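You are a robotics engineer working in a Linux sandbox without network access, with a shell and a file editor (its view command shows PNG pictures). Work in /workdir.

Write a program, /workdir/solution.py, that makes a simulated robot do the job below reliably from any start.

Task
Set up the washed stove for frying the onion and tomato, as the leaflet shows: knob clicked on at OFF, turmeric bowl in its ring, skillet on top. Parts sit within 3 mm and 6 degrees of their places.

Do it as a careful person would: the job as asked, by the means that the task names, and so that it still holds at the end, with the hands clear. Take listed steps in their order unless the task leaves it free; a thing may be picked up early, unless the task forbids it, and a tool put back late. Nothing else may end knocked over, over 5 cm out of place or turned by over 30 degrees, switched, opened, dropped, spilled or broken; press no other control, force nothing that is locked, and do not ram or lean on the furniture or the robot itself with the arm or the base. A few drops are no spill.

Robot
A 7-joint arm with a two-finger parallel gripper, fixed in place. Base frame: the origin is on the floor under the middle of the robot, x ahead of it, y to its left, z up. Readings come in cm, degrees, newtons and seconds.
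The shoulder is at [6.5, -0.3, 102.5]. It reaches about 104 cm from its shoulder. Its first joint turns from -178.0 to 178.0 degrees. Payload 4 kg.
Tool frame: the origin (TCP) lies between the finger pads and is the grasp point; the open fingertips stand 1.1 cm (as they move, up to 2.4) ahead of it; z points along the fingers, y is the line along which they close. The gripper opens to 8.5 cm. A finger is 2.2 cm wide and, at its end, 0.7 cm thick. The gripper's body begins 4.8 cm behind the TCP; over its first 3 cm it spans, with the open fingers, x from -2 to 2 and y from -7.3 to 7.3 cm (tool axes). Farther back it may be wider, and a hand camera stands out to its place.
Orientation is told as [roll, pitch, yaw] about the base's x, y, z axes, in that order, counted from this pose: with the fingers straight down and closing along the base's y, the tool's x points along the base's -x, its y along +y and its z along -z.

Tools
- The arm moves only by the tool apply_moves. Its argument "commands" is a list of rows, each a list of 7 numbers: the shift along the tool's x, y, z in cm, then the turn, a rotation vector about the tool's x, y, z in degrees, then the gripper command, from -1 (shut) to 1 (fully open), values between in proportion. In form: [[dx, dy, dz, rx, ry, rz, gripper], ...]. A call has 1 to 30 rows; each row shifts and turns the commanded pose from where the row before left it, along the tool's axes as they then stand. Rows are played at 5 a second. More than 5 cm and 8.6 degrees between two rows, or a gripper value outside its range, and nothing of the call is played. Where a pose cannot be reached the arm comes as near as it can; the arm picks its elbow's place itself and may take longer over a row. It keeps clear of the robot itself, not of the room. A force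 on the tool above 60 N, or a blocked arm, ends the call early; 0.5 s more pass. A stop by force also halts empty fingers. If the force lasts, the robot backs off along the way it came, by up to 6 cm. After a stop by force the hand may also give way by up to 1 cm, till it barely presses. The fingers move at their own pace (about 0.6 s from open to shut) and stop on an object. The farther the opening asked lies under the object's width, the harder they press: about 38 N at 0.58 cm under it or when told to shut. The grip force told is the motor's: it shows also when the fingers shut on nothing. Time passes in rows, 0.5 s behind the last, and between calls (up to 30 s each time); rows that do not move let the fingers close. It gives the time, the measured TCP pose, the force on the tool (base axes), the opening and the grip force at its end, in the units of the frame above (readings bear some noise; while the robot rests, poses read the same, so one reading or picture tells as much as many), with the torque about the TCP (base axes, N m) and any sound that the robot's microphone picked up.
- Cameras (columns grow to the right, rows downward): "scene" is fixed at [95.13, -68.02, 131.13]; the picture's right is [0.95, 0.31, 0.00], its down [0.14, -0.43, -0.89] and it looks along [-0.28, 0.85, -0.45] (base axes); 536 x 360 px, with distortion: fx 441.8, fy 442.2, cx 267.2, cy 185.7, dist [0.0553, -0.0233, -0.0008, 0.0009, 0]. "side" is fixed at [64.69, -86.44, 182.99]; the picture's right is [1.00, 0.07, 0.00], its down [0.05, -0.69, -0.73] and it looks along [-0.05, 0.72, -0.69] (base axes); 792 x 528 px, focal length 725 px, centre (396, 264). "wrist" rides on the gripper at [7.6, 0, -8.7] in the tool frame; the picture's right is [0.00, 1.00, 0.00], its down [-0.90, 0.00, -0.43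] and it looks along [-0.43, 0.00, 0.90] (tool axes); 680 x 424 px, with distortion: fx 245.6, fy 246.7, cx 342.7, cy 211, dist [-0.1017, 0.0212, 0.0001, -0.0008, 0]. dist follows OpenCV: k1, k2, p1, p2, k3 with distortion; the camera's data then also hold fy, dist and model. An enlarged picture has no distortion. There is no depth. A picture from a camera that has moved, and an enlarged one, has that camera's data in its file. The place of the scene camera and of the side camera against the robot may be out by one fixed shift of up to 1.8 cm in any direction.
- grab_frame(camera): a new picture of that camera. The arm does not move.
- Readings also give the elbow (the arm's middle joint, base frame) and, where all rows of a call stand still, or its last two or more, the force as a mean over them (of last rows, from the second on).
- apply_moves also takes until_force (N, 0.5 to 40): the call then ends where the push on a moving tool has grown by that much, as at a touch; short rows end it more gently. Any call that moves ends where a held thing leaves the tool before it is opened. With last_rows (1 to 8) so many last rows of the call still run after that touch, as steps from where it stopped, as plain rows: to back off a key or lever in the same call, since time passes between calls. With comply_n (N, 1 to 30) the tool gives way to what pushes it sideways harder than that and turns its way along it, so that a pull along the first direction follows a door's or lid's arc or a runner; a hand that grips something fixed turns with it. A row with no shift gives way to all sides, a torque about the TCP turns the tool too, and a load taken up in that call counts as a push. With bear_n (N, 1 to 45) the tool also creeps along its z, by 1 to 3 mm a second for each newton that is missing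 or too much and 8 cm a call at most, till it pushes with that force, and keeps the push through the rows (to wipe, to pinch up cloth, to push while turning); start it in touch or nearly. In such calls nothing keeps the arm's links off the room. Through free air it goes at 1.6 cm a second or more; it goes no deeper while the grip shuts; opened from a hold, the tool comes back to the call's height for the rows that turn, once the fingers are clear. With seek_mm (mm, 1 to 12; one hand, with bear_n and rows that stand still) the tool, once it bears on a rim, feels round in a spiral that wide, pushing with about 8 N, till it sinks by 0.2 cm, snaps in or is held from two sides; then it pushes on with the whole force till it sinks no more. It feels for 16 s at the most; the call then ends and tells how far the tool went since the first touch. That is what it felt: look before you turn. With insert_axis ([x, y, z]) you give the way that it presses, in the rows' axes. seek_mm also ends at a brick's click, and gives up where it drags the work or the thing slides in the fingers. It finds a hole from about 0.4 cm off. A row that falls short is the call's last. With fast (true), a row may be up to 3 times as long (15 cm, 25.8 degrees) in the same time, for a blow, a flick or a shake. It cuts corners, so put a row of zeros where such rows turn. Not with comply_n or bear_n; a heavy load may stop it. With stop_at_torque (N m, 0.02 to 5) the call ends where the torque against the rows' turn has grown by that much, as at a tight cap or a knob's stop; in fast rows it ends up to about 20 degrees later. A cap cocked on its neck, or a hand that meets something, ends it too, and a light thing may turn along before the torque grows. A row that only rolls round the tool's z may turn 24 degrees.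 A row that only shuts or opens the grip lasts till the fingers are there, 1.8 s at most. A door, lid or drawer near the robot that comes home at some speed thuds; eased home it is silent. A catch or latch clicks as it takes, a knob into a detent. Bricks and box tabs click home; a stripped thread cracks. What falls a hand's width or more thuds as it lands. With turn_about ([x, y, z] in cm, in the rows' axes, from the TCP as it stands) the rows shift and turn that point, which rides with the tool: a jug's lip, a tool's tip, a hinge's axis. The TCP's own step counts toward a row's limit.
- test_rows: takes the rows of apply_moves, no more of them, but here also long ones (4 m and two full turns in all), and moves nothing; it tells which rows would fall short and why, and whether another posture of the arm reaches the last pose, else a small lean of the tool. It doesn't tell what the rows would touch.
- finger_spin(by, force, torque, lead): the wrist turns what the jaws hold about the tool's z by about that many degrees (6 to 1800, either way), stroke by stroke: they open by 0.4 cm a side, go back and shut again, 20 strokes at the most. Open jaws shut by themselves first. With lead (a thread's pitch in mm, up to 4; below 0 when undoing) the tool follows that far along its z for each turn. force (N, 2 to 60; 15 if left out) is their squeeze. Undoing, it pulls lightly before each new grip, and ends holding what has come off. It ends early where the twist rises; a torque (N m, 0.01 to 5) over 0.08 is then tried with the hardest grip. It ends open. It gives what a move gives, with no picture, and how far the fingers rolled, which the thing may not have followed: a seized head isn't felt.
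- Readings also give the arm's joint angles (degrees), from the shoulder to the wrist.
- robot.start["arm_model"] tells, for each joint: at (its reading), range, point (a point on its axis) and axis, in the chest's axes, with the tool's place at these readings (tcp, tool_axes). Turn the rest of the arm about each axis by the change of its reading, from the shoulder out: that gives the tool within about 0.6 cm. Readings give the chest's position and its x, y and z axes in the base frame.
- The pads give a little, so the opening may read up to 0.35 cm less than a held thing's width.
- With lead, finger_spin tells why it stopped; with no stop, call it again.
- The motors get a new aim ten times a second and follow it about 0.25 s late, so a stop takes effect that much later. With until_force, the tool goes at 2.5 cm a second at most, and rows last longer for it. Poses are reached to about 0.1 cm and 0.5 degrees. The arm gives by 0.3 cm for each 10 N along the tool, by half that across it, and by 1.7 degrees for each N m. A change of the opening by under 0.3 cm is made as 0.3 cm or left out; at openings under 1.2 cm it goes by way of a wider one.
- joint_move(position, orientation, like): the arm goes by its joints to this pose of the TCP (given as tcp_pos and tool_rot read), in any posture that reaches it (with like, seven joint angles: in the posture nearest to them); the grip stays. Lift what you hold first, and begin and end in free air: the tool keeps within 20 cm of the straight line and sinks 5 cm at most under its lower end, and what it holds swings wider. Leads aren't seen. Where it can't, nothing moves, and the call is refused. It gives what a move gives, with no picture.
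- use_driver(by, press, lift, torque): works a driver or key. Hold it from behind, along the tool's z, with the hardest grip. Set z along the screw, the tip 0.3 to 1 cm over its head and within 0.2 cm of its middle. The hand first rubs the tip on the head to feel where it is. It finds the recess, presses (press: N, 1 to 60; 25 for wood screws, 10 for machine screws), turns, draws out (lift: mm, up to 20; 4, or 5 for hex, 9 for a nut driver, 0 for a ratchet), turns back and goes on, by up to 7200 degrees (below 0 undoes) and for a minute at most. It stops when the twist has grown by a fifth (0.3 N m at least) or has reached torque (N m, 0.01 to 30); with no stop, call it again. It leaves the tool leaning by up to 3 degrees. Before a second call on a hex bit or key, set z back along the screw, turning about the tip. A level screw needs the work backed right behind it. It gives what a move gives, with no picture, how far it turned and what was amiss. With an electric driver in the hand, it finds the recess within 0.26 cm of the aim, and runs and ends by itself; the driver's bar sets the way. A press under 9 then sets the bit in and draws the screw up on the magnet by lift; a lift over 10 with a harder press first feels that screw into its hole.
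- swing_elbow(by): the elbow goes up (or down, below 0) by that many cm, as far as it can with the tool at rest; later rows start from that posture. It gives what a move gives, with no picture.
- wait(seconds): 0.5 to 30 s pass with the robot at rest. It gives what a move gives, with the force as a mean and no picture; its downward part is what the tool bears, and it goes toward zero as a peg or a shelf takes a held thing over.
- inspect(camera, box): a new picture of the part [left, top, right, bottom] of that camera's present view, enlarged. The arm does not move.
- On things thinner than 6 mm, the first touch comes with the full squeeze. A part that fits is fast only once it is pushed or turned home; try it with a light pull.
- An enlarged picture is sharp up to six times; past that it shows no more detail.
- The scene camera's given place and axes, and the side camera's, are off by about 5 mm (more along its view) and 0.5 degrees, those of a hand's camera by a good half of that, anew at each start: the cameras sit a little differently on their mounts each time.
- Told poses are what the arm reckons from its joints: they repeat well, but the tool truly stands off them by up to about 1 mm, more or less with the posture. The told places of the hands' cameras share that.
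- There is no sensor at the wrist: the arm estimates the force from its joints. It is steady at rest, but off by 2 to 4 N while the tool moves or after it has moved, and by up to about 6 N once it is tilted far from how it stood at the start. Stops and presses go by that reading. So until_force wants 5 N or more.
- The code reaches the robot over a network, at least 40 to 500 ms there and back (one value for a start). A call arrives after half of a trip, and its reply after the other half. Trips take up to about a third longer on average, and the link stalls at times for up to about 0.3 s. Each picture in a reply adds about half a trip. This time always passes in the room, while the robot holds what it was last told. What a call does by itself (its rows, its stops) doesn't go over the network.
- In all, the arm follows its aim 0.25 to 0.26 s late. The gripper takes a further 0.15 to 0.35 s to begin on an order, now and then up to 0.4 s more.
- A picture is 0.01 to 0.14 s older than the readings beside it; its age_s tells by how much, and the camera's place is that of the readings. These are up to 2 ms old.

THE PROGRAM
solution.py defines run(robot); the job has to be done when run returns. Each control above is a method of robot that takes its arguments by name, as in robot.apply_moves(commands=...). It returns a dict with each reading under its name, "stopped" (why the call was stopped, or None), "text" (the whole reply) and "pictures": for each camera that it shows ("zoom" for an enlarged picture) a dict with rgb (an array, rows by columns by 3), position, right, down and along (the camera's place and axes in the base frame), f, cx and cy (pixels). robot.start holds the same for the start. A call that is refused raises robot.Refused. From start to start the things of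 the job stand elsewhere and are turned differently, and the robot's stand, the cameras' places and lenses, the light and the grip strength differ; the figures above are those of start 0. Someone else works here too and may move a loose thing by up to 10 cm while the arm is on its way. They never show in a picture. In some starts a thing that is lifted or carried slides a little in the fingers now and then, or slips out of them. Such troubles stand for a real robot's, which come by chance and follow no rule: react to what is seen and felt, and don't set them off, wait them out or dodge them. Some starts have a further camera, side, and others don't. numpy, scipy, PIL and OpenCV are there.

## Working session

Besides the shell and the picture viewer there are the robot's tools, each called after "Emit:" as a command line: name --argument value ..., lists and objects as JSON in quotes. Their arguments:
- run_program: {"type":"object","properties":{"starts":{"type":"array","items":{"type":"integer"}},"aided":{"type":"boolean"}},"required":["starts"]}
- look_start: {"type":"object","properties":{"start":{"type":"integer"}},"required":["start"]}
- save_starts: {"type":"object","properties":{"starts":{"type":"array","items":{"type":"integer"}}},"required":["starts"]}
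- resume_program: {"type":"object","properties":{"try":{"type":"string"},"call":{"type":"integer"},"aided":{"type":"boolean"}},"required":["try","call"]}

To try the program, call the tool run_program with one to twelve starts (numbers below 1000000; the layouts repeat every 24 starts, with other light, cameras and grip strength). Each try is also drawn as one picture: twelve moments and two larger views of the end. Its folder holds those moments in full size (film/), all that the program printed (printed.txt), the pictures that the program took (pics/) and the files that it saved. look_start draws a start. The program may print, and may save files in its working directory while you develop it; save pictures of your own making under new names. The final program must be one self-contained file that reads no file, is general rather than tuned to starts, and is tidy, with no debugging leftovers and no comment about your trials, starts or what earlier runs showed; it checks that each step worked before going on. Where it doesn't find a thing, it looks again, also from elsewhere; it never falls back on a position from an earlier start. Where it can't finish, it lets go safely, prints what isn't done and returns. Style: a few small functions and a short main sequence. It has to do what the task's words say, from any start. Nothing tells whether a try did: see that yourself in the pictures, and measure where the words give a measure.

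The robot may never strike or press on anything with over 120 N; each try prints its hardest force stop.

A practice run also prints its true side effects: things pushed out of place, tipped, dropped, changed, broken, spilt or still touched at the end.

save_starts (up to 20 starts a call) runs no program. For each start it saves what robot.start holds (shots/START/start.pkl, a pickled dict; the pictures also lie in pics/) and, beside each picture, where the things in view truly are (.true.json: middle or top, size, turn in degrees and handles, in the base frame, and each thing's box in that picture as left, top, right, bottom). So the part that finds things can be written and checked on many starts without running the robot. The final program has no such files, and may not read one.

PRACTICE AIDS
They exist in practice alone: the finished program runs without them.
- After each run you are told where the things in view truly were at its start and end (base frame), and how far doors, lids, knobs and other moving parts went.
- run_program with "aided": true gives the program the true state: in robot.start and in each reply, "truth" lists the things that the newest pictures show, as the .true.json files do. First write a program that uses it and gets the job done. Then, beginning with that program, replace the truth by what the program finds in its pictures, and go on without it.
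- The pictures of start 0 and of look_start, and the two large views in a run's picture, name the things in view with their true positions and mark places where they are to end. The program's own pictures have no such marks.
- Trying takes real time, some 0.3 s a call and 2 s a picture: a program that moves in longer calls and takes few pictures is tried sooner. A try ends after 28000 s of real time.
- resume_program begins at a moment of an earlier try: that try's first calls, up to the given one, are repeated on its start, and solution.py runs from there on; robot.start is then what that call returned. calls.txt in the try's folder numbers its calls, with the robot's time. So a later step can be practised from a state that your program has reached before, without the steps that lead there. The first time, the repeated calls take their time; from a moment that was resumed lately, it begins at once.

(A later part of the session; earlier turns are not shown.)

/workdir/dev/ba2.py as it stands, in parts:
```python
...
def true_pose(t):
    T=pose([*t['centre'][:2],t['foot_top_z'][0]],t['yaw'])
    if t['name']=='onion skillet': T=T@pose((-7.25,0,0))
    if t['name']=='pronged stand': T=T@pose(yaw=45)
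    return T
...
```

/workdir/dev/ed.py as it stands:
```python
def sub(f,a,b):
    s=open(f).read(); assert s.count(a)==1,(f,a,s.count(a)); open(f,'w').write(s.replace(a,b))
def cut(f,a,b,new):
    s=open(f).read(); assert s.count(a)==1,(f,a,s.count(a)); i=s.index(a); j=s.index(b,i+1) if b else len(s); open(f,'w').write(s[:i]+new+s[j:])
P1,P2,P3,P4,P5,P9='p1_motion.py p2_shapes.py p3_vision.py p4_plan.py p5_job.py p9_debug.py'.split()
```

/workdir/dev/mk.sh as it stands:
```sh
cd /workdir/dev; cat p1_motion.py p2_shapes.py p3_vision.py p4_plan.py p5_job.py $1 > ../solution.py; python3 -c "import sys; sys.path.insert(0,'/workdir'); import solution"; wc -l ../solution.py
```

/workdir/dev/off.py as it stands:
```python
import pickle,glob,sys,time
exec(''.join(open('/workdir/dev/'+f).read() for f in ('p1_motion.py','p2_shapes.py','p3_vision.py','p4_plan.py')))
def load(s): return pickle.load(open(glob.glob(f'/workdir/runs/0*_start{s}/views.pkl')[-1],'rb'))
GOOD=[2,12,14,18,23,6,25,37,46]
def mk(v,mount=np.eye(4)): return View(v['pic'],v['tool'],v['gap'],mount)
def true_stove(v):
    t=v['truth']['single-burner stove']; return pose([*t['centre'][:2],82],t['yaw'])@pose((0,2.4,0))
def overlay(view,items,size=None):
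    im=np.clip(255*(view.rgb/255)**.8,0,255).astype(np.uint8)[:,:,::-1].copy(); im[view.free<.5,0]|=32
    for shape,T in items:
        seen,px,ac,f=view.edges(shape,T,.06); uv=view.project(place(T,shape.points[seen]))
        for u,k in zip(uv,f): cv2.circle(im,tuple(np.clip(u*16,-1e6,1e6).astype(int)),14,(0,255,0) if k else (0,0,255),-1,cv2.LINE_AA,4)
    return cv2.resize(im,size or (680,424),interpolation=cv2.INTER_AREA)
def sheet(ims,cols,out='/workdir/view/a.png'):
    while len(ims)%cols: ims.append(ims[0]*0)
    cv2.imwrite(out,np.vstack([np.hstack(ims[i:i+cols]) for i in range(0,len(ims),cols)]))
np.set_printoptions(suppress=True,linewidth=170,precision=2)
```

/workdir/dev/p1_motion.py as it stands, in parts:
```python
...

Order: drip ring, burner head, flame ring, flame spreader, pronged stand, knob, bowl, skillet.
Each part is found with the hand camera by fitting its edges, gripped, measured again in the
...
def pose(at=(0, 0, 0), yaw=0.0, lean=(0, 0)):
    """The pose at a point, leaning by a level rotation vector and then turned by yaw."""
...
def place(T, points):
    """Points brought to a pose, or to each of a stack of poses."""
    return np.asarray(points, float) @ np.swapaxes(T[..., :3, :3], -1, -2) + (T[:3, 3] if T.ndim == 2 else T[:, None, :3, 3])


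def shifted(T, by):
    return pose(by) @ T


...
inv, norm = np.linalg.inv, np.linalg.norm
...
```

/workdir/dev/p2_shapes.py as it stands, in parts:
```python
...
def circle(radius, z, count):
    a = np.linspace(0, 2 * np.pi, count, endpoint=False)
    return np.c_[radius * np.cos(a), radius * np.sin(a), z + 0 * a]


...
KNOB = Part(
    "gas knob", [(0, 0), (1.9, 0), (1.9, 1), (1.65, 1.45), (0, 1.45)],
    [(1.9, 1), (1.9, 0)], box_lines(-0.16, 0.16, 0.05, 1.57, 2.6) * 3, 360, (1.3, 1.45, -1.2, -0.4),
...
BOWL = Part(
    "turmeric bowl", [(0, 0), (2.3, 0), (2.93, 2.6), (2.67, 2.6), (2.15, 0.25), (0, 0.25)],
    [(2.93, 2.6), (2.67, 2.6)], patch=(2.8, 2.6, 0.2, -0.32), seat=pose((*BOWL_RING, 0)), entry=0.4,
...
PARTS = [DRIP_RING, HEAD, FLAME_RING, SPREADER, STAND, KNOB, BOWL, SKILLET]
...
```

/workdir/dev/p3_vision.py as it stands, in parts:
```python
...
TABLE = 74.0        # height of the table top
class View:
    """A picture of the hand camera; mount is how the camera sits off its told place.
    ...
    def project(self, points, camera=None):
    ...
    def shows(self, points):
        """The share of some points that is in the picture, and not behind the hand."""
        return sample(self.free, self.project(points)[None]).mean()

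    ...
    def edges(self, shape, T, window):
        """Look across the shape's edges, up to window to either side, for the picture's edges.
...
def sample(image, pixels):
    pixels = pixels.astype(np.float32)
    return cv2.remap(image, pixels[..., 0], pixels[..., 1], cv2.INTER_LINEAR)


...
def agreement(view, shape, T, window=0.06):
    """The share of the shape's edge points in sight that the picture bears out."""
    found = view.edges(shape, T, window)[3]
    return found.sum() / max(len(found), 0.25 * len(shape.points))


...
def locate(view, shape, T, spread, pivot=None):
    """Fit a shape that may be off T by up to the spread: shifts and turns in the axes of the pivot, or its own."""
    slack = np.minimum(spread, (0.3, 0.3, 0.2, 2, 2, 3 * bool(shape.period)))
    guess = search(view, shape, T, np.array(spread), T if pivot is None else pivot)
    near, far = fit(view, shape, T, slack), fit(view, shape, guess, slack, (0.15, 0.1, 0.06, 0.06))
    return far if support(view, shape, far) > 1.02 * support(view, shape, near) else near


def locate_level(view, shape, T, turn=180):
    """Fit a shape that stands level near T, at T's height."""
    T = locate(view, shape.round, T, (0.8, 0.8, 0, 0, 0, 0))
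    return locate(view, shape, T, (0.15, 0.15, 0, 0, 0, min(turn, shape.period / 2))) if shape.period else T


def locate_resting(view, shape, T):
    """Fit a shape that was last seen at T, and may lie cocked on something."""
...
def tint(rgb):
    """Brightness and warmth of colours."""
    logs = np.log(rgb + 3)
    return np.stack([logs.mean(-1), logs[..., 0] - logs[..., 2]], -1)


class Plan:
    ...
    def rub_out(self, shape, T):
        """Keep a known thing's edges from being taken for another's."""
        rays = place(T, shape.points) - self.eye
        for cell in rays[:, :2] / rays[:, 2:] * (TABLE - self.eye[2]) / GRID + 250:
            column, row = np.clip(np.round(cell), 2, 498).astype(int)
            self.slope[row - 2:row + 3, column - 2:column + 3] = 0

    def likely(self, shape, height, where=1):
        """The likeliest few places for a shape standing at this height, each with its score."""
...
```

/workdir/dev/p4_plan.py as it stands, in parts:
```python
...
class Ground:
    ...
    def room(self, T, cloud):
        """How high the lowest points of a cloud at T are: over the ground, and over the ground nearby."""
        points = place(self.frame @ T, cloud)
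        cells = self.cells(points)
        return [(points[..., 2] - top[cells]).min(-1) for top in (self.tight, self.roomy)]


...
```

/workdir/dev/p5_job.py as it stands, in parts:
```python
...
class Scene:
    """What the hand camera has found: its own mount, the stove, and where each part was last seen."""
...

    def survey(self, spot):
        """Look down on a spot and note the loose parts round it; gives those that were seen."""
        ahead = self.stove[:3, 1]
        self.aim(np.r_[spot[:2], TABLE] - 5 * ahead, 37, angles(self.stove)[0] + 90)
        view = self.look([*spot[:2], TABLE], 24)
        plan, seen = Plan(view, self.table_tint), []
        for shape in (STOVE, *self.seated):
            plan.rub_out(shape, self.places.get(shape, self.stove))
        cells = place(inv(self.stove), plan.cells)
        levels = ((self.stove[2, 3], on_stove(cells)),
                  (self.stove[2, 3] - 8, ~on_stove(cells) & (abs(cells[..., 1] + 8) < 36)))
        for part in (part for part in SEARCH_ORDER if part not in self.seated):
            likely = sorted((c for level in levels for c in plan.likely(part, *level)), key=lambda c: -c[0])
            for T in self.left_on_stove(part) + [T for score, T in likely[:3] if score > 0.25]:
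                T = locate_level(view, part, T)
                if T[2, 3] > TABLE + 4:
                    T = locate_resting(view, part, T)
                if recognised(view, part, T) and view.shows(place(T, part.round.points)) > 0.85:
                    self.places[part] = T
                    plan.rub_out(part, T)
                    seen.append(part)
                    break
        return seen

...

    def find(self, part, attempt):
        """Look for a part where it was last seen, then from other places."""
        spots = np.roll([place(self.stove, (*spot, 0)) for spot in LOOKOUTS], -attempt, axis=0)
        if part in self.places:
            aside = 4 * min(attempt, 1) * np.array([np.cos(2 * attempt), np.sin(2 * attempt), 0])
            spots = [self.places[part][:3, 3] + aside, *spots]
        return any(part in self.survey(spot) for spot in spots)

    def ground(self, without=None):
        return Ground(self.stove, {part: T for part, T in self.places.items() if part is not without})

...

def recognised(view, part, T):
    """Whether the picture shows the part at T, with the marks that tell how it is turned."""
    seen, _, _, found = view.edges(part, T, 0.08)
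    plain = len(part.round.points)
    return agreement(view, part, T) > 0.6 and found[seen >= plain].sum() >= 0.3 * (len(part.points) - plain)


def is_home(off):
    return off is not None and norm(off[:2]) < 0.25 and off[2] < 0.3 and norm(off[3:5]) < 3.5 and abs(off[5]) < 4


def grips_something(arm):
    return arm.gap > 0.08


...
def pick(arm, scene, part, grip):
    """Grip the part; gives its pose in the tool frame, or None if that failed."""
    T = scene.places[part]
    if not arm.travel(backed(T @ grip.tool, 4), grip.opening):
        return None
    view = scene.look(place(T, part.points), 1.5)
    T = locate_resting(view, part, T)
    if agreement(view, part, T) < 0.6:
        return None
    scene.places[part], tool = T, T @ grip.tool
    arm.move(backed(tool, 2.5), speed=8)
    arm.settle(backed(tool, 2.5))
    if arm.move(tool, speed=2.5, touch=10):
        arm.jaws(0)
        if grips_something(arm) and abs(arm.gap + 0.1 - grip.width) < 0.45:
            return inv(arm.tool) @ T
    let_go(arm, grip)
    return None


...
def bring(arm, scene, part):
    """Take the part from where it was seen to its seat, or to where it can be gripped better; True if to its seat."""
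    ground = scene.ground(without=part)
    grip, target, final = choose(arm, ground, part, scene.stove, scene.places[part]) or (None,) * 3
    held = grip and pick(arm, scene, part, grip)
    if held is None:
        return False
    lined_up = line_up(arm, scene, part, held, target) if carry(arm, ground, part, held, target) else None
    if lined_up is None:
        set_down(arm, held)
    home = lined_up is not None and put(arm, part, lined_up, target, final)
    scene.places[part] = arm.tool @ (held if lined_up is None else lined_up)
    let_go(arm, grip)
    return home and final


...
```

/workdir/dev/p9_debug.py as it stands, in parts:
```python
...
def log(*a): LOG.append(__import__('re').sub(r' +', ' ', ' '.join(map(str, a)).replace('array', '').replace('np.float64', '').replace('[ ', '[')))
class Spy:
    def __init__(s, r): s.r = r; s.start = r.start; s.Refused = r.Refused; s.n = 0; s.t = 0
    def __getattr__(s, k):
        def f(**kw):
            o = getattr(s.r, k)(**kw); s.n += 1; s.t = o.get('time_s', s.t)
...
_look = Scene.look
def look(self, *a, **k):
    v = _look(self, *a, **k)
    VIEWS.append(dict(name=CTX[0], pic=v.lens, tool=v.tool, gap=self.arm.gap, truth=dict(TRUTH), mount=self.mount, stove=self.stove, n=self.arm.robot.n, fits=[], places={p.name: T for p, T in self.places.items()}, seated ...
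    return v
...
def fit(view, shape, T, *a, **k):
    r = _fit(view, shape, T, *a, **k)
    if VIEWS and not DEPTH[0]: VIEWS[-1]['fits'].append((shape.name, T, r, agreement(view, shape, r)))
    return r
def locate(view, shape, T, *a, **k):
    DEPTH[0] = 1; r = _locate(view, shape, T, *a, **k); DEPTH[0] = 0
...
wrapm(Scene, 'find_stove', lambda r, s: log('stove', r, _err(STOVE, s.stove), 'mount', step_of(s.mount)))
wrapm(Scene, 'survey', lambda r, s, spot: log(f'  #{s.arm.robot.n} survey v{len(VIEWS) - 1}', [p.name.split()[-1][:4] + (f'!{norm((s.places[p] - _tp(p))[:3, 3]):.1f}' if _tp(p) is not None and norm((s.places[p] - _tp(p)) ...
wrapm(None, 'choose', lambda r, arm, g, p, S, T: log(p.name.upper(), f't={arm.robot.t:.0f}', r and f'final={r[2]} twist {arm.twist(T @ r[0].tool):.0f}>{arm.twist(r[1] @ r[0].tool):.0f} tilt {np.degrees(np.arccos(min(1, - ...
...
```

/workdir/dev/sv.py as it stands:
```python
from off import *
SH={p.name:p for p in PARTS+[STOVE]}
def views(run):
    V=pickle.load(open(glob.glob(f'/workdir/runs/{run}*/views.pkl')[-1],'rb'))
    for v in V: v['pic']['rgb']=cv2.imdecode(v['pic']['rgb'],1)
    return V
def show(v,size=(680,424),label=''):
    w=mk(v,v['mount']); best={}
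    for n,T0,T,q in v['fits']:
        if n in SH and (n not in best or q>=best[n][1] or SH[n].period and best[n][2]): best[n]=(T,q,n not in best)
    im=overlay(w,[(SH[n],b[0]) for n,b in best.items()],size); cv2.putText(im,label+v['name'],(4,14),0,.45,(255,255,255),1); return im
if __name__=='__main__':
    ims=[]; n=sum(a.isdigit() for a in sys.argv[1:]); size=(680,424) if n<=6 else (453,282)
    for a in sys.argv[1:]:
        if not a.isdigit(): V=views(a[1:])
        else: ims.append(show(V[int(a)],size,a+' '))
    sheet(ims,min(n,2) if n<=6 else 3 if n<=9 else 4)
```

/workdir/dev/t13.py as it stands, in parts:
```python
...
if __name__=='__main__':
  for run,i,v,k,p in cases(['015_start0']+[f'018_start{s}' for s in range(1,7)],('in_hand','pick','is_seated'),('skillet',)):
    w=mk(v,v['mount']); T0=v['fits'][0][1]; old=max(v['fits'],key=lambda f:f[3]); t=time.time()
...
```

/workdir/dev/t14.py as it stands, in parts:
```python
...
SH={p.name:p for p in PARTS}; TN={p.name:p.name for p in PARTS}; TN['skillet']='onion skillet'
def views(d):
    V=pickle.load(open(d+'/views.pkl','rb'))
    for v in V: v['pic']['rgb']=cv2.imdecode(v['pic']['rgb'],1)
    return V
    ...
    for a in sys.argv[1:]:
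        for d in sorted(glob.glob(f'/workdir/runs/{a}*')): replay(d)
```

```bash
cd /workdir/dev && cat > t15.py <<'E'
from t14 import *
import off
ims=[]
for d,i,n in (('015_start0',7,'turmeric bowl'),('015_start0',22,'flame ring'),('018_start1',7,'burner head'),('018_start4',16,'gas knob'),('018_start5',9,'gas knob'),('018_start5',12,'turmeric bowl'),('015_start0',28,'gas knob'),('018_start5',48,'gas knob')):
    V=views('/workdir/runs/'+d); v=V[i]; sc=Scene.__new__(Scene); sc.aim=lambda *a:None
    w=View(v['pic'],v['tool'],v['gap'],v['mount']); sc.look=lambda *a:w; sc.stove=v['stove']; sc.places={SH[n]:T for n,T in v['places'].items()}; sc.seated=[SH[n] for n in v['seated']]
    w0=View(V[1]['pic'],V[1]['tool'],V[1]['gap'],v['mount']); b=w0.project(place(sc.stove,[[(x,y,-8) for x in (-22,-19,19,22) for y in range(-14,10)]])); sc.table_tint=tint(np.median(sample(w0.rgb,b)[sample(w0.free,b)>.5],axis=0))
    sc.survey(np.zeros(3)); p=SH[n]; T=sc.places[p]; c=w.project(T[:3,3]+(0,0,1.5)); k=5
    M=np.array([[k,0,170-k*c[0]],[0,k,170-k*c[1]]]); im=cv2.warpAffine(np.clip(255*(w.rgb/255)**.8,0,255).astype(np.uint8)[:,:,::-1],M,(340,340),flags=cv2.INTER_CUBIC).copy()
    seen,px,ac,f=w.edges(p,T,.06)
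    for u,g in zip(w.project(place(T,p.points[seen])),f): cv2.circle(im,tuple((M@(*u,1)).astype(int)),1,(0,255,0) if g else (0,0,255),-1)
    cv2.putText(im,f'{n} q{agreement(w,p,T):.2f} {place(inv(sc.stove),T[:3,3]).round(0)} d{norm((T-w.camera)[:2,3]):.0f}',(3,14),0,.42,(255,255,0)); ims.append(im)
off.sheet(ims,4)
E
python3 t15.py
```

```text
(no output)
```

View /workdir/view/a.png

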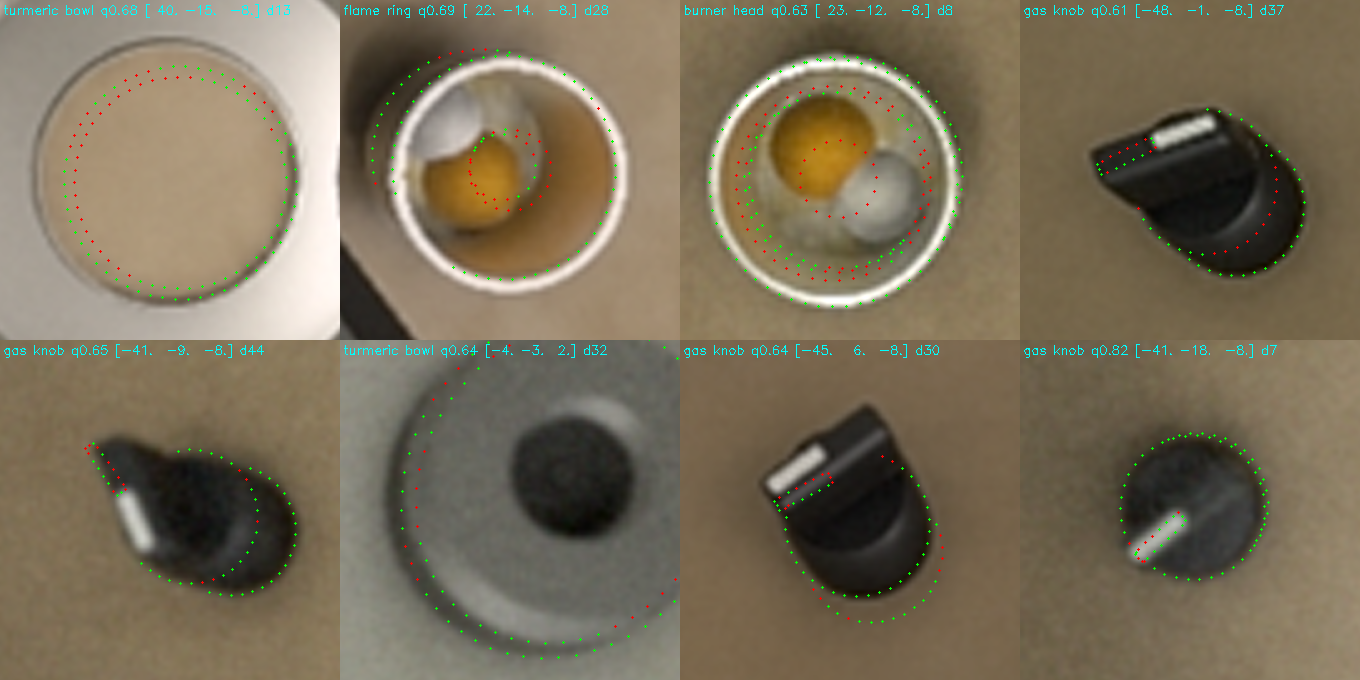

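```bash
cd /workdir/dev && cat > t16.py <<'E'
from t14 import *
from collections import defaultdict
Q=defaultdict(list)
for d in sorted(glob.glob('/workdir/runs/01[58]*')):
    for i,v in enumerate(views(d)):
        k,_,n=v['name'].partition(':')
        if k not in ('survey','pick','in_hand','is_seated'): continue
        w=View(v['pic'],v['tool'],v['gap'],v['mount'])
        for p in PARTS:
            if p.name in v['seated'] or TN[p.name] not in v['truth'] or n and (n!=p.name or not v['fits'] or v['fits'][0][0]!=n): continue
            R=true_pose(v['truth'][TN[p.name]])
            if k=='survey' and (w.shows(place(R,p.points))<.8 or norm((R-w.camera)[:2,3])>22) or v['truth'][TN[p.name]]['tilt']>1: continue
            T=locate(w,p,R,(.3,.3,.2*(k!='survey'),1,1,2)); seen,_,_,f=w.edges(p,T,.06); m=f[seen>=len(p.round.points)]
            Q[p.name,k].append((agreement(w,p,T),m.mean() if len(m) else np.nan))
for p in PARTS:
    print(f'{p.name:15}',*[f"{k[:4]} n{len(a)} {np.min(a[:,0]):.2f}/{np.percentile(a[:,0],20):.2f}/{np.median(a[:,0]):.2f}"+(f" m{np.nanmin(a[:,1]):.2f}/{np.nanmedian(a[:,1]):.2f}" if p.period and np.isfinite(a[:,1]).any() else '')+' |' for k in ('survey','pick','in_hand','is_seated') for a in [np.array(Q[p.name,k])]])
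E
python3 t16.py
```

```text
drip ring       surv n12 0.78/0.80/0.85 | pick n7 0.87/0.88/0.89 | in_h n13 0.76/0.80/0.84 | is_s n7 0.87/0.90/0.93 |
burner head     surv n14 0.83/0.87/0.92 | pick n7 0.92/0.94/0.95 | in_h n16 0.89/0.93/0.94 | is_s n7 0.94/0.95/0.96 |
flame ring      surv n24 0.82/0.92/0.95 | pick n8 0.88/0.90/0.93 | in_h n14 0.89/0.90/0.92 | is_s n7 0.95/0.95/0.97 |
flame spreader  surv n29 0.71/0.95/0.98 | pick n7 0.93/0.95/0.98 | in_h n13 0.84/0.92/0.97 | is_s n7 0.96/0.96/0.98 |
pronged stand   surv n18 0.61/0.70/0.76 m0.50/0.76 | pick n8 0.80/0.84/0.89 m0.89/0.97 | in_h n15 0.68/0.70/0.77 m0.00/0.94 | is_s n8 0.77/0.81/0.83 m0.85/0.94 |
gas knob        surv n31 0.61/0.75/0.83 m0.39/0.83 | pick n13 0.86/0.87/0.90 m1.00/1.00 | in_h n22 0.80/0.84/0.86 m0.89/0.94 | is_s n7 0.86/0.87/0.88 m1.00/1.00 |
turmeric bowl   surv n21 0.61/0.68/0.81 | pick n7 0.87/0.88/0.96 | in_h n15 0.89/0.92/0.94 | is_s n7 0.94/0.95/0.95 |
skillet         surv n34 0.62/0.75/0.89 m0.46/0.84 | pick n23 0.78/0.80/0.85 m0.44/0.74 | in_h n21 0.68/0.70/0.78 m0.54/0.72 | is_s n12 0.81/0.84/0.86 m0.30/0.63 |
```

```bash
cd /workdir/dev && python3 - <<'E'
from ed import *
cut(P5,'            for T in self.left_on_stove','    def find(self','''            guesses = [T for score, T in likely[:3] if score > 0.25]
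            if part in self.places and self.places[part][2, 3] > TABLE + 4:
                guesses.insert(0, self.places[part])
            if any(self.confirm(view, part, T, part is wanted) for T in guesses):
                plan.rub_out(part, self.places[part])
                seen.append(part)
        return seen

    def confirm(self, view, part, T, wanted):
        """Note the part's place if it lies near T; unless it is known there and not wanted, look closer first."""
        T = locate_loose(view, part, T)
        if not recognised(view, part, T, 0.5):
            return False
        if wanted or norm((T - self.places.get(part, pose()))[:3, 3]) > 0.8:
            view = self.look(place(T, part.points), 1.5)
            T = locate_loose(view, part, T)
            if not recognised(view, part, T):
                return False
            self.places[part] = T
        return True

''')
sub(P5,'def survey(self, spot):','def survey(self, spot, wanted=None):')
sub(P5,'part in self.survey(spot) for','part in self.survey(spot, part) for')
cut(P5,'def recognised','def is_home','''def locate_loose(view, part, T):
    """Fit a part that lies near T, turned in any way; on the stove it need not be level."""
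    T = locate_level(view, part, T)
    return locate_resting(view, part, T) if T[2, 3] > TABLE + 4 else T


def recognised(view, part, T, share=0.7):
    """Whether the picture shows most of the part at T, and bears out this share of its edges."""
    return view.shows(place(T, part.points)) > 0.7 and agreement(view, part, T) > share


''')
sub(P3,'def locate_level(view, shape, T, turn=180):','def locate_level(view, shape, T):')
sub(P3,'min(turn, shape.period / 2)','shape.period / 2')
sub(P5,'    if agreement(view, part, T) < 0.6:\n','    if agreement(view, part, T) < 0.68:\n')
sub(P5,'''    scene.places[part] = arm.tool @ (held if lined_up is None else lined_up)
''','''    T = arm.tool @ (held if lined_up is None else lined_up)
    scene.places[part] = T if grips_something(arm) else shifted(T, (0, 0, -ground.room(T, part.cloud)[0]))
''')
sub(P9,"lambda r, s, spot: log(","lambda r, s, *a: log(")
sub(P9,"    VIEWS[-1]['fits'].append((shape.name, T, r, agreement(view, shape, r)))\n    return r\ndef _last","    VIEWS[view.i]['fits'].append((shape.name, T, r, agreement(view, shape, r)))\n    return r\ndef _last")
sub(P9,"    v = _look(self, *a, **k)\n","    v = _look(self, *a, **k); v.i = len(VIEWS)\n")
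E
sh mk.sh p9_debug.py; sed -i "s/\bglob.glob(f'\/workdir\/runs\/{run}\*\/views.pkl')/glob.glob(f'\/workdir\/runs\/{run}\/views.pkl')/" sv.py; df -h /workdir | tail -1; du -sh ../runs
```

```text
1066 ../solution.py
/dev/vda        252G  2.7G   79G   4% /
1.2G	../runs
```

Emit:
run_program --starts '[1,7,8,9,10,11,12,13]' --aided true

```text
start 1: the program ran to its end; ended at 647 s after 353 calls; force stops 0; side effects: none; picture: runs/019_start1/film.png
truly, at the start (base frame, cm): single-burner stove middle [68.1, 33.2, 78.6], turned -45.0 degrees; drip ring middle [88.2, -6.1, 74.7], turned 42.0 degrees; burner head middle [44.1, 39.0, 75.8], turned 75.0 degrees; flame ring middle [36.2, 52.6, 74.7], turned 38.0 degrees; flame spreader middle [34.7, 42.6, 74.8], turned -127.0 degrees; pronged stand middle [52.4, 58.0, 76.7], turned -54.0 degrees; turmeric bowl middle [77.3, 10.3, 75.3], turned -61.0 degrees; onion skillet middle [101.7, 13.4, 76.8], turned -30.0 degrees; gas knob middle [24.8, 63.4, 75.3], turned 132.0 degrees
truly, at the end (base frame, cm): single-burner stove middle [68.2, 32.3, 78.6], turned -41.0 degrees; drip ring middle [69.9, 34.1, 82.7], turned 91.0 degrees; burner head middle [69.8, 34.1, 82.4], turned 57.0 degrees; flame ring middle [69.9, 34.1, 84.4], turned 12.0 degrees; flame spreader middle [69.9, 34.1, 85.4], turned -154.0 degrees; pronged stand middle [69.8, 34.2, 84.7], turned -132.0 degrees; turmeric bowl middle [77.3, 10.3, 75.3], turned -61.0 degrees; onion skillet middle [101.7, 13.4, 76.8], turned -30.0 degrees; gas knob middle [65.3, 19.3, 84.0], turned -45.0 degrees
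Not in place: gas knob, turmeric bowl, skillet

start 7: the program ran to its end; ended at 396 s after 252 calls; force stops 0; side effects: none; picture: runs/019_start7/film.png
truly, at the start (base frame, cm): single-burner stove middle [63.5, 27.5, 78.6], turned -43.0 degrees; drip ring middle [77.6, -7.7, 74.7], turned -41.0 degrees; burner head middle [37.0, 28.7, 75.8], turned -156.0 degrees; flame ring middle [34.8, 40.5, 74.7], turned 42.0 degrees; flame spreader middle [19.4, 51.5, 74.8], turned -177.0 degrees; pronged stand middle [49.5, 51.1, 76.7], turned 128.0 degrees; turmeric bowl middle [63.6, 1.1, 75.3], turned -57.0 degrees; onion skillet middle [95.7, 7.0, 76.8], turned -40.0 degrees; gas knob middle [34.6, 64.6, 75.3], turned -97.0 degrees
truly, at the end (base frame, cm): single-burner stove middle [63.5, 27.5, 78.6], turned -43.0 degrees; drip ring middle [65.2, 29.3, 82.7], turned -24.0 degrees; burner head middle [65.2, 29.3, 82.4], turned -169.0 degrees; flame ring middle [65.2, 29.3, 84.4], turned 14.0 degrees; flame spreader middle [65.2, 29.4, 85.4], turned 144.0 degrees; pronged stand middle [65.2, 29.3, 84.7], turned 47.0 degrees; turmeric bowl middle [49.7, 24.7, 83.3], turned 3.0 degrees; onion skillet middle [70.4, 24.2, 90.3], turned -44.0 degrees; gas knob middle [61.3, 13.2, 83.5], turned -42.0 degrees
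The stove is set up.

start 8: the program ran to its end; ended at 202 s after 97 calls; force stops 0; side effects: sv head on the floor; picture: runs/019_start8/film.png
truly, at the start (base frame, cm): single-burner stove middle [66.1, 24.2, 78.6], turned -44.0 degrees; drip ring middle [83.7, -14.6, 74.7], turned -180.0 degrees; burner head middle [43.1, 28.5, 75.8], turned -68.0 degrees; flame ring middle [39.0, 37.3, 74.7], turned -46.0 degrees; flame spreader middle [32.2, 35.1, 74.8], turned -140.0 degrees; pronged stand middle [54.3, 50.7, 76.7], turned -54.0 degrees; turmeric bowl middle [75.8, 1.5, 75.3], turned -108.0 degrees; onion skillet middle [98.4, 2.3, 76.8], turned -45.0 degrees; gas knob middle [37.3, 61.3, 75.3], turned -115.0 degrees
truly, at the end (base frame, cm): single-burner stove middle [66.1, 24.2, 78.6], turned -44.0 degrees; drip ring middle [67.8, 26.0, 82.7], turned -117.0 degrees; burner head middle [-111.2, -161.7, 2.0], turned -20.0 degrees; flame ring middle [39.0, 37.3, 74.7], turned -46.0 degrees; flame spreader middle [32.2, 35.1, 74.8], turned -140.0 degrees; pronged stand middle [54.3, 50.7, 76.7], turned -54.0 degrees; turmeric bowl middle [75.8, 1.5, 75.3], turned -108.0 degrees; onion skillet middle [98.4, 2.3, 76.8], turned -45.0 degrees; gas knob middle [37.3, 61.3, 75.3], turned -115.0 degrees
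Not in place: burner head, flame ring, flame spreader, pronged stand, gas knob, turmeric bowl, skillet

start 9: the program ran to its end; ended at 49 s after 27 calls; force stops 0; side effects: none; picture: runs/019_start9/film.png
truly, at the start (base frame, cm): single-burner stove middle [55.7, 27.6, 78.6], turned -44.0 degrees; drip ring middle [68.0, -4.8, 74.7], turned -46.0 degrees; burner head middle [31.7, 37.0, 75.8], turned -174.0 degrees; flame ring middle [23.3, 49.0, 74.7], turned 16.0 degrees; flame spreader middle [18.5, 36.3, 74.8], turned -137.0 degrees; pronged stand middle [40.6, 52.8, 76.7], turned -137.0 degrees; turmeric bowl middle [62.8, 7.7, 75.3], turned 37.0 degrees; onion skillet middle [86.3, 9.6, 76.8], turned -45.0 degrees; gas knob middle [20.1, 57.8, 75.3], turned -40.0 degrees; leaflet middle [78.2, 50.9, 87.3], turned -48.0 degrees
truly, at the end (base frame, cm): single-burner stove middle [55.7, 27.6, 78.6], turned -44.0 degrees; drip ring middle [68.0, -4.8, 74.7], turned -46.0 degrees; burner head middle [31.7, 37.0, 75.8], turned -174.0 degrees; flame ring middle [23.3, 49.0, 74.7], turned 16.0 degrees; flame spreader middle [18.5, 36.3, 74.8], turned -137.0 degrees; pronged stand middle [40.6, 52.8, 76.7], turned -137.0 degrees; turmeric bowl middle [62.8, 7.7, 75.3], turned 37.0 degrees; onion skillet middle [86.3, 9.6, 76.8], turned -45.0 degrees; gas knob middle [20.1, 57.8, 75.3], turned -40.0 degrees
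 move
    reply = self.play(rows[i:i + 30], **guard)
  File "solution.py", line 174, in play
    return self.read(self.robot.apply_moves(commands=commands, **options))
                     ~~~~~~~~~~~~~~~~~~~~~~^^^^^^^^^^^^^^^^^^^^^^^^^^^^^^
  File "solution.py", line 1006, in f
    o = getattr(s.r, k)(**kw); s.n += 1; s.t = o.get('time_s', s.t)
           ~~~~~~~~~~~~^^
Refused: row 7 steps farther than a row can; nothing moved

start 10: the program ran to its end; ended at 668 s after 383 calls; force stops 0; side effects: none; picture: runs/019_start10/film.png
truly, at the start (base frame, cm): single-burner stove middle [65.5, 30.1, 78.6], turned -45.0 degrees; drip ring middle [86.2, -7.3, 74.7], turned -152.0 degrees; burner head middle [39.2, 34.3, 75.8], turned 158.0 degrees; flame ring middle [26.0, 43.4, 74.7], turned 38.0 degrees; flame spreader middle [34.4, 65.2, 74.8], turned 131.0 degrees; pronged stand middle [48.0, 46.6, 76.7], turned 132.0 degrees; turmeric bowl middle [77.3, 11.2, 75.3], turned -28.0 degrees; onion skillet middle [97.4, 12.9, 76.8], turned -44.0 degrees; gas knob middle [43.3, 62.0, 75.3], turned 56.0 degrees
truly, at the end (base frame, cm): single-burner stove middle [65.7, 29.3, 78.6], turned -42.0 degrees; drip ring middle [67.2, 31.2, 82.7], turned -135.0 degrees; burner head middle [67.2, 31.1, 82.4], turned 147.0 degrees; flame ring middle [67.2, 31.1, 84.4], turned 10.0 degrees; flame spreader middle [67.2, 31.1, 85.4], turned 109.0 degrees; pronged stand middle [67.2, 31.2, 84.7], turned 48.0 degrees; turmeric bowl middle [77.3, 11.2, 75.3], turned -28.0 degrees; onion skillet middle [97.4, 12.9, 76.8], turned -44.0 degrees; gas knob middle [57.6, 22.3, 83.3], turned -120.0 degrees
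Not in place: gas knob, turmeric bowl, skillet

start 11: the program ran to its end; ended at 323 s after 174 calls; force stops 0; side effects: none; picture: runs/019_start11/film.png
truly, at the start (base frame, cm): single-burner stove middle [56.9, 27.6, 78.6], turned -45.0 degrees; drip ring middle [77.5, -3.6, 74.7], turned 41.0 degrees; burner head middle [23.2, 54.7, 75.8], turned 41.0 degrees; flame ring middle [38.1, 36.8, 74.7], turned -24.0 degrees; flame spreader middle [15.3, 57.2, 74.8], turned -21.0 degrees; pronged stand middle [44.7, 58.2, 76.7], turned 152.0 degrees; turmeric bowl middle [67.6, 10.6, 75.3], turned -162.0 degrees; onion skillet middle [90.7, 13.0, 76.8], turned -41.0 degrees; gas knob middle [26.7, 64.7, 75.3], turned 77.0 degrees
truly, at the end (base frame, cm): single-burner stove middle [56.9, 27.6, 78.6], turned -45.0 degrees; drip ring middle [58.6, 29.3, 82.7], turned 86.0 degrees; burner head middle [58.5, 29.3, 82.4], turned -5.0 degrees; flame ring middle [58.6, 29.3, 84.4], turned -116.0 degrees; flame spreader middle [36.5, 42.4, 75.5], turned 54.0 degrees; pronged stand middle [44.7, 58.2, 76.7], turned 152.0 degrees; turmeric bowl middle [67.6, 10.6, 75.3], turned -162.0 degrees; onion skillet middle [90.7, 13.0, 76.8], turned -41.0 degrees; gas knob middle [26.7, 64.7, 75.3], turned 77.0 degrees
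move
    reply = self.play(rows[i:i + 30], **guard)
  File "solution.py", line 174, in play
    return self.read(self.robot.apply_moves(commands=commands, **options))
                     ~~~~~~~~~~~~~~~~~~~~~~^^^^^^^^^^^^^^^^^^^^^^^^^^^^^^
  File "solution.py", line 1006, in f
    o = getattr(s.r, k)(**kw); s.n += 1; s.t = o.get('time_s', s.t)
           ~~~~~~~~~~~~^^
Refused: row 11 steps farther than a row can; nothing moved

start 12: the program ran to its end; ended at 863 s after 486 calls; force stops 0; side effects: none; picture: runs/019_start12/film.png
truly, at the start (base frame, cm): single-burner stove middle [59.0, 31.6, 78.6], turned -44.0 degrees; drip ring middle [80.0, -5.0, 74.7], turned -135.0 degrees; burner head middle [38.1, 37.3, 75.8], turned -146.0 degrees; flame ring middle [23.3, 42.3, 74.7], turned -159.0 degrees; flame spreader middle [23.0, 61.3, 74.8], turned -27.0 degrees; pronged stand middle [42.8, 54.3, 76.7], turned -35.0 degrees; turmeric bowl middle [71.2, 6.9, 75.3], turned -171.0 degrees; onion skillet middle [95.8, 17.3, 76.8], turned 38.0 degrees; gas knob middle [14.2, 53.6, 75.3], turned 38.0 degrees
truly, at the end (base frame, cm): single-burner stove middle [59.4, 30.6, 78.6], turned -41.0 degrees; drip ring middle [61.1, 32.4, 82.7], turned -57.0 degrees; burner head middle [61.0, 32.5, 82.4], turned 143.0 degrees; flame ring middle [61.1, 32.5, 84.4], turned 161.0 degrees; flame spreader middle [61.1, 32.5, 85.4], turned -68.0 degrees; pronged stand middle [61.0, 32.5, 84.7], turned -131.0 degrees; turmeric bowl middle [71.2, 6.9, 75.3], turned -171.0 degrees; onion skillet middle [95.8, 17.3, 76.8], turned 38.0 degrees; gas knob middle [55.7, 17.7, 83.4], turned -44.0 degrees; leaflet middle [75.9, 54.7, 87.3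], turned -43.0 degrees
Not in place: gas knob, turmeric bowl, skillet

start 13: the program ran to its end; ended at 395 s after 188 calls; force stops 0; side effects: none; picture: runs/019_start13/film.png
truly, at the start (base frame, cm): single-burner stove middle [67.3, 31.7, 78.6], turned -45.0 degrees; drip ring middle [87.2, -6.9, 74.7], turned -46.0 degrees; burner head middle [29.7, 45.2, 75.8], turned 73.0 degrees; flame ring middle [39.8, 29.5, 74.7], turned -45.0 degrees; flame spreader middle [32.2, 66.2, 74.8], turned -77.0 degrees; pronged stand middle [53.0, 52.7, 76.7], turned 129.0 degrees; turmeric bowl middle [75.4, 6.8, 75.3], turned -89.0 degrees; onion skillet middle [99.1, 11.1, 76.8], turned -42.0 degrees; gas knob middle [34.8, 37.8, 75.3], turned -11.0 degrees
truly, at the end (base frame, cm): single-burner stove middle [67.3, 31.6, 78.6], turned -45.0 degrees; drip ring middle [69.1, 33.1, 82.7], turned -1.0 degrees; burner head middle [69.0, 33.3, 82.4], turned 44.0 degrees; flame ring middle [69.1, 33.3, 84.4], turned -60.0 degrees; flame spreader middle [69.1, 33.3, 85.4], turned -117.0 degrees; pronged stand middle [60.9, 53.5, 80.8], turned 95.0 degrees; turmeric bowl middle [75.4, 6.8, 75.3], turned -89.0 degrees; onion skillet middle [99.1, 11.1, 76.8], turned -42.0 degrees; gas knob middle [34.8, 37.8, 75.3], turned -11.0 degrees
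Not in place: pronged stand, gas knob, turmeric bowl, skillet
```

```bash
cd /workdir/dev; python3 sm.py 019 | cut -c1-330; for s in 1 10; do grep -A14 "^GAS KNOB.*True" ../runs/019_start$s/log.txt | head -13| cut -c1-150; done; for s in 8 11 12 13; do grep -B3 -A4 "carry False" ../runs/019_start$s/log.txt | head -9 | cut -c1-150; echo; done
```

```text
019_start1: True err [0.08 0.05 0.08] yaw 0.2  |dring 11/10 |head feel 6/0 |fring 10/0 |spre 12/10 |stan PICKFAIL |stan 5/10 |knob~ |knob feel |knob feel |knob feel |knob~ PICKFAIL |knob~ PICKFAIL |knob feel |knob feel || calls 353 time 647.2
019_start7: True err [0.04 0.1 0.05] yaw -0.3  |dring 2/8 |head 2/8 |fring 4/8 |spre 7/16 |stan 2/7 |knob 18/8 |bowl 4/14 |skil 14/5 || calls 252 time 395.9
019_start8:  JTrue err [-0.02 0.24 0.04] yaw 0.1  |dring 5/10 |head THUD CARRYFAIL#69 || calls 97 time 201.6
019_start9: True err [0.11 -0.08 0.02] yaw -0.5  CRASH || calls 26 time 43.3
019_start10: True err [-0.31 0.01 -0.15] yaw -0.1  |dring 9/14 |head 2/14 |fring 11/14 |spre 1/14 |stan 18/28 |knob~ |knob feel |knob feel |knob feel |knob feel |knob feel |knob feel |knob~ || calls 383 time 667.6
019_start11: True err [-0.03 0.01 0.06] yaw -0.2  |dring 8/0 |head PICKFAIL |head 6/10 |fring CARRYFAIL#101 |fring 2/0 |spre CARRYFAIL#143 |spre CARRYFAIL#159 CRASH || calls 173 time 320.9
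019_start12: True err [0.11 -0.05 -0.02] yaw -0.7  |dring PICKFAIL |dring 7/13 |head feel 3/4 |fring 6/13 |spre 11/13 |stan 2/4 |knob feel |knob feel |knob feel |knob feel |knob feel |knob feel |knob feel |knob feel || calls 486 time 863.1
019_start13: True err [0.13 0.11 0.1 ] yaw -0.5  |dring 3/10 |head feel 9/10 |fring 10/10 |spre 6/10 |stan CARRYFAIL#159 || calls 188 time 395.3
GAS KNOB t=340 final=True twist 65>27 tilt 0
 #211 pick True v65 q=0.88/1 gap 1.12 err [-0.01 0.03 0.22] yaw 0.6 truetilt 0 vs plan [-0.07 0.03 0.03 -0.21 0.12 0.09]
 #213 carry True gap 1.09
 #214 hand ('v66 q=0.86/1', ([-0.06, 0.09, 0.01, 0.4 , -0.04, -0.81]), 'err [0.04 0.07 0.24] yaw -0.7 truetilt 0')
 #217 hand ('v67 q=0.88/1', ([0.05, -0. , 0. , -0.09, -0.06, 0.18]), 'err [0.06 0.05 0.27] yaw -0.7 truetilt 1')
 #221 row 8: touch F=[-0.5, -1.0, 0.8] 
 #223 feel_in [3.5, 1.9, 6.3] [-0.05, -0.37, -0.03]
 #223 put False [0.26 -0.21 1.18 1.12 -0.45 -1.1 ] F [3.5, 1.9, 6.3]
 #230 survey v69 ['bowl', 'knob!1.5']
GAS KNOB t=393 final=True twist 6>27 tilt 0
 #236 pick True v70 q=0.90/1 gap 1.12 err [0.53 -0.23 1.36] yaw 2.3 truetilt 29 vs plan [-0.06 0.03 -0.01 -0.21 0.19 0.02]
 #238 carry True gap 1.12
 #239 hand ('v71 q=0.85/1', ([0.03, -0.03, 0.06, 0.17, -0.7 , 0.78]), 'err [0.11 0.01 0.29] yaw 0.3 truetilt 2')
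GAS KNOB t=294 final=True twist 52>29 tilt 0
 #196 pick True v61 q=0.88/1 gap 1.09 err [-0.08 0.01 -0.02] yaw 0.0 truetilt 0 vs plan [0.01 0.01 -0.05 0.2 0.3 0.07]
 #198 carry True gap 1.09
 #199 hand ('v62 q=0.89/1', ([-0.08, -0.02, 0.06, 0.16, -0.03, -0.5 ]), 'err [-0.21 0.03 0.09] yaw -0.6 truetilt 1')
 #203 hand ('v63 q=0.90/1', ([-0.04, 0. , -0.03, -0.16, 1.05, 1.57]), 'err [-0.22 0.09 0.05] yaw 1.2 truetilt 0')
 #207 row 9: touch F=[0.5, -0.5, -0.2] 
 #209 feel_in [3.6, -1.9, 8.2] [-0.19, -0.05, -0.04]
 #209 put False [0.03 -0.13 1.15 0.29 -1.08 -0.73] F [3.6, -1.9, 8.2]
 #216 survey v65 ['bowl', 'knob!1.5']
GAS KNOB t=342 final=True twist 16>29 tilt 0
 #222 pick True v66 q=0.84/1 gap 1.13 err [0.27 -0.36 1.06] yaw 1.3 truetilt 26 vs plan [-0.05 0.01 -0.06 0.15 -0.14 0.06]
 #224 carry True gap 1.13
 #225 hand ('v67 q=0.85/1', ([0.01, 0.01, -0.11, -0.26, -1.27, 1.1 ]), 'err [-0.13 -0.01 0.06] yaw 0.7 truetilt 2')
 #66 pick True v29 q=0.97/1 gap 5.61 err [-0.09 0.05 0.08] yaw 0.0 truetilt 1 vs plan [-0.05 0.04 0.01 0.08 0.14 0.1 ]
 #68 row 6: the held thing left the tool F=[0.3, 1.3, -0.4] 
 #69 F=[-0.4, 0.7, -0.2] thud
 #69 carry False gap 0.00
 #74 survey v30 ['stan', 'ring', 'knob', 'spre']
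 #76 survey v31 ['stan', 'ring', 'knob', 'spre']
 #78 survey v32 ['ring', 'bowl', 'spre']
 #80 survey v33 ['stan', 'knob']

FLAME RING t=168 final=True twist 55>0 tilt 0
 #99 pick True v37 q=0.91/1 gap 5.73 err [-0. 0.13 0.11] yaw 0.0 truetilt 0 vs plan [-0.1 0.02 -0.01 -0.02 0.41 -0.3 ]
 #100 row 2: the held thing left the tool F=[0.6, -0.8, -0.9] 
 #101 carry False gap 0.00
 #107 survey v39 ['stan', 'ring', 'knob', 'spre']
FLAME RING t=198 final=True twist 71>0 tilt 0
 #114 pick True v40 q=0.88/1 gap 5.75 err [-0.01 0.11 0.11] yaw 0.0 truetilt 0 vs plan [-0. 0.05 -0.02 -0.02 -0.22 0.3 ]
 #116 carry True gap 5.75
--


PRONGED STAND t=294 final=True twist 39>-31 tilt 0
 #156 pick True v54 q=0.90/1 gap 0.41 err [-0.06 0.14 0.17] yaw 0.0 truetilt 0 vs plan [-0.01 0. -0.1 -0.12 0.22 0.09]
 #158 row 14: the held thing left the tool F=[1.4, 1.9, -0.5] 
 #159 carry False gap 0.00
 #163 survey v55 ['bowl']
 #165 survey v56 []
 #167 survey v57 ['bowl', 'knob']
 #169 survey v58 []
```

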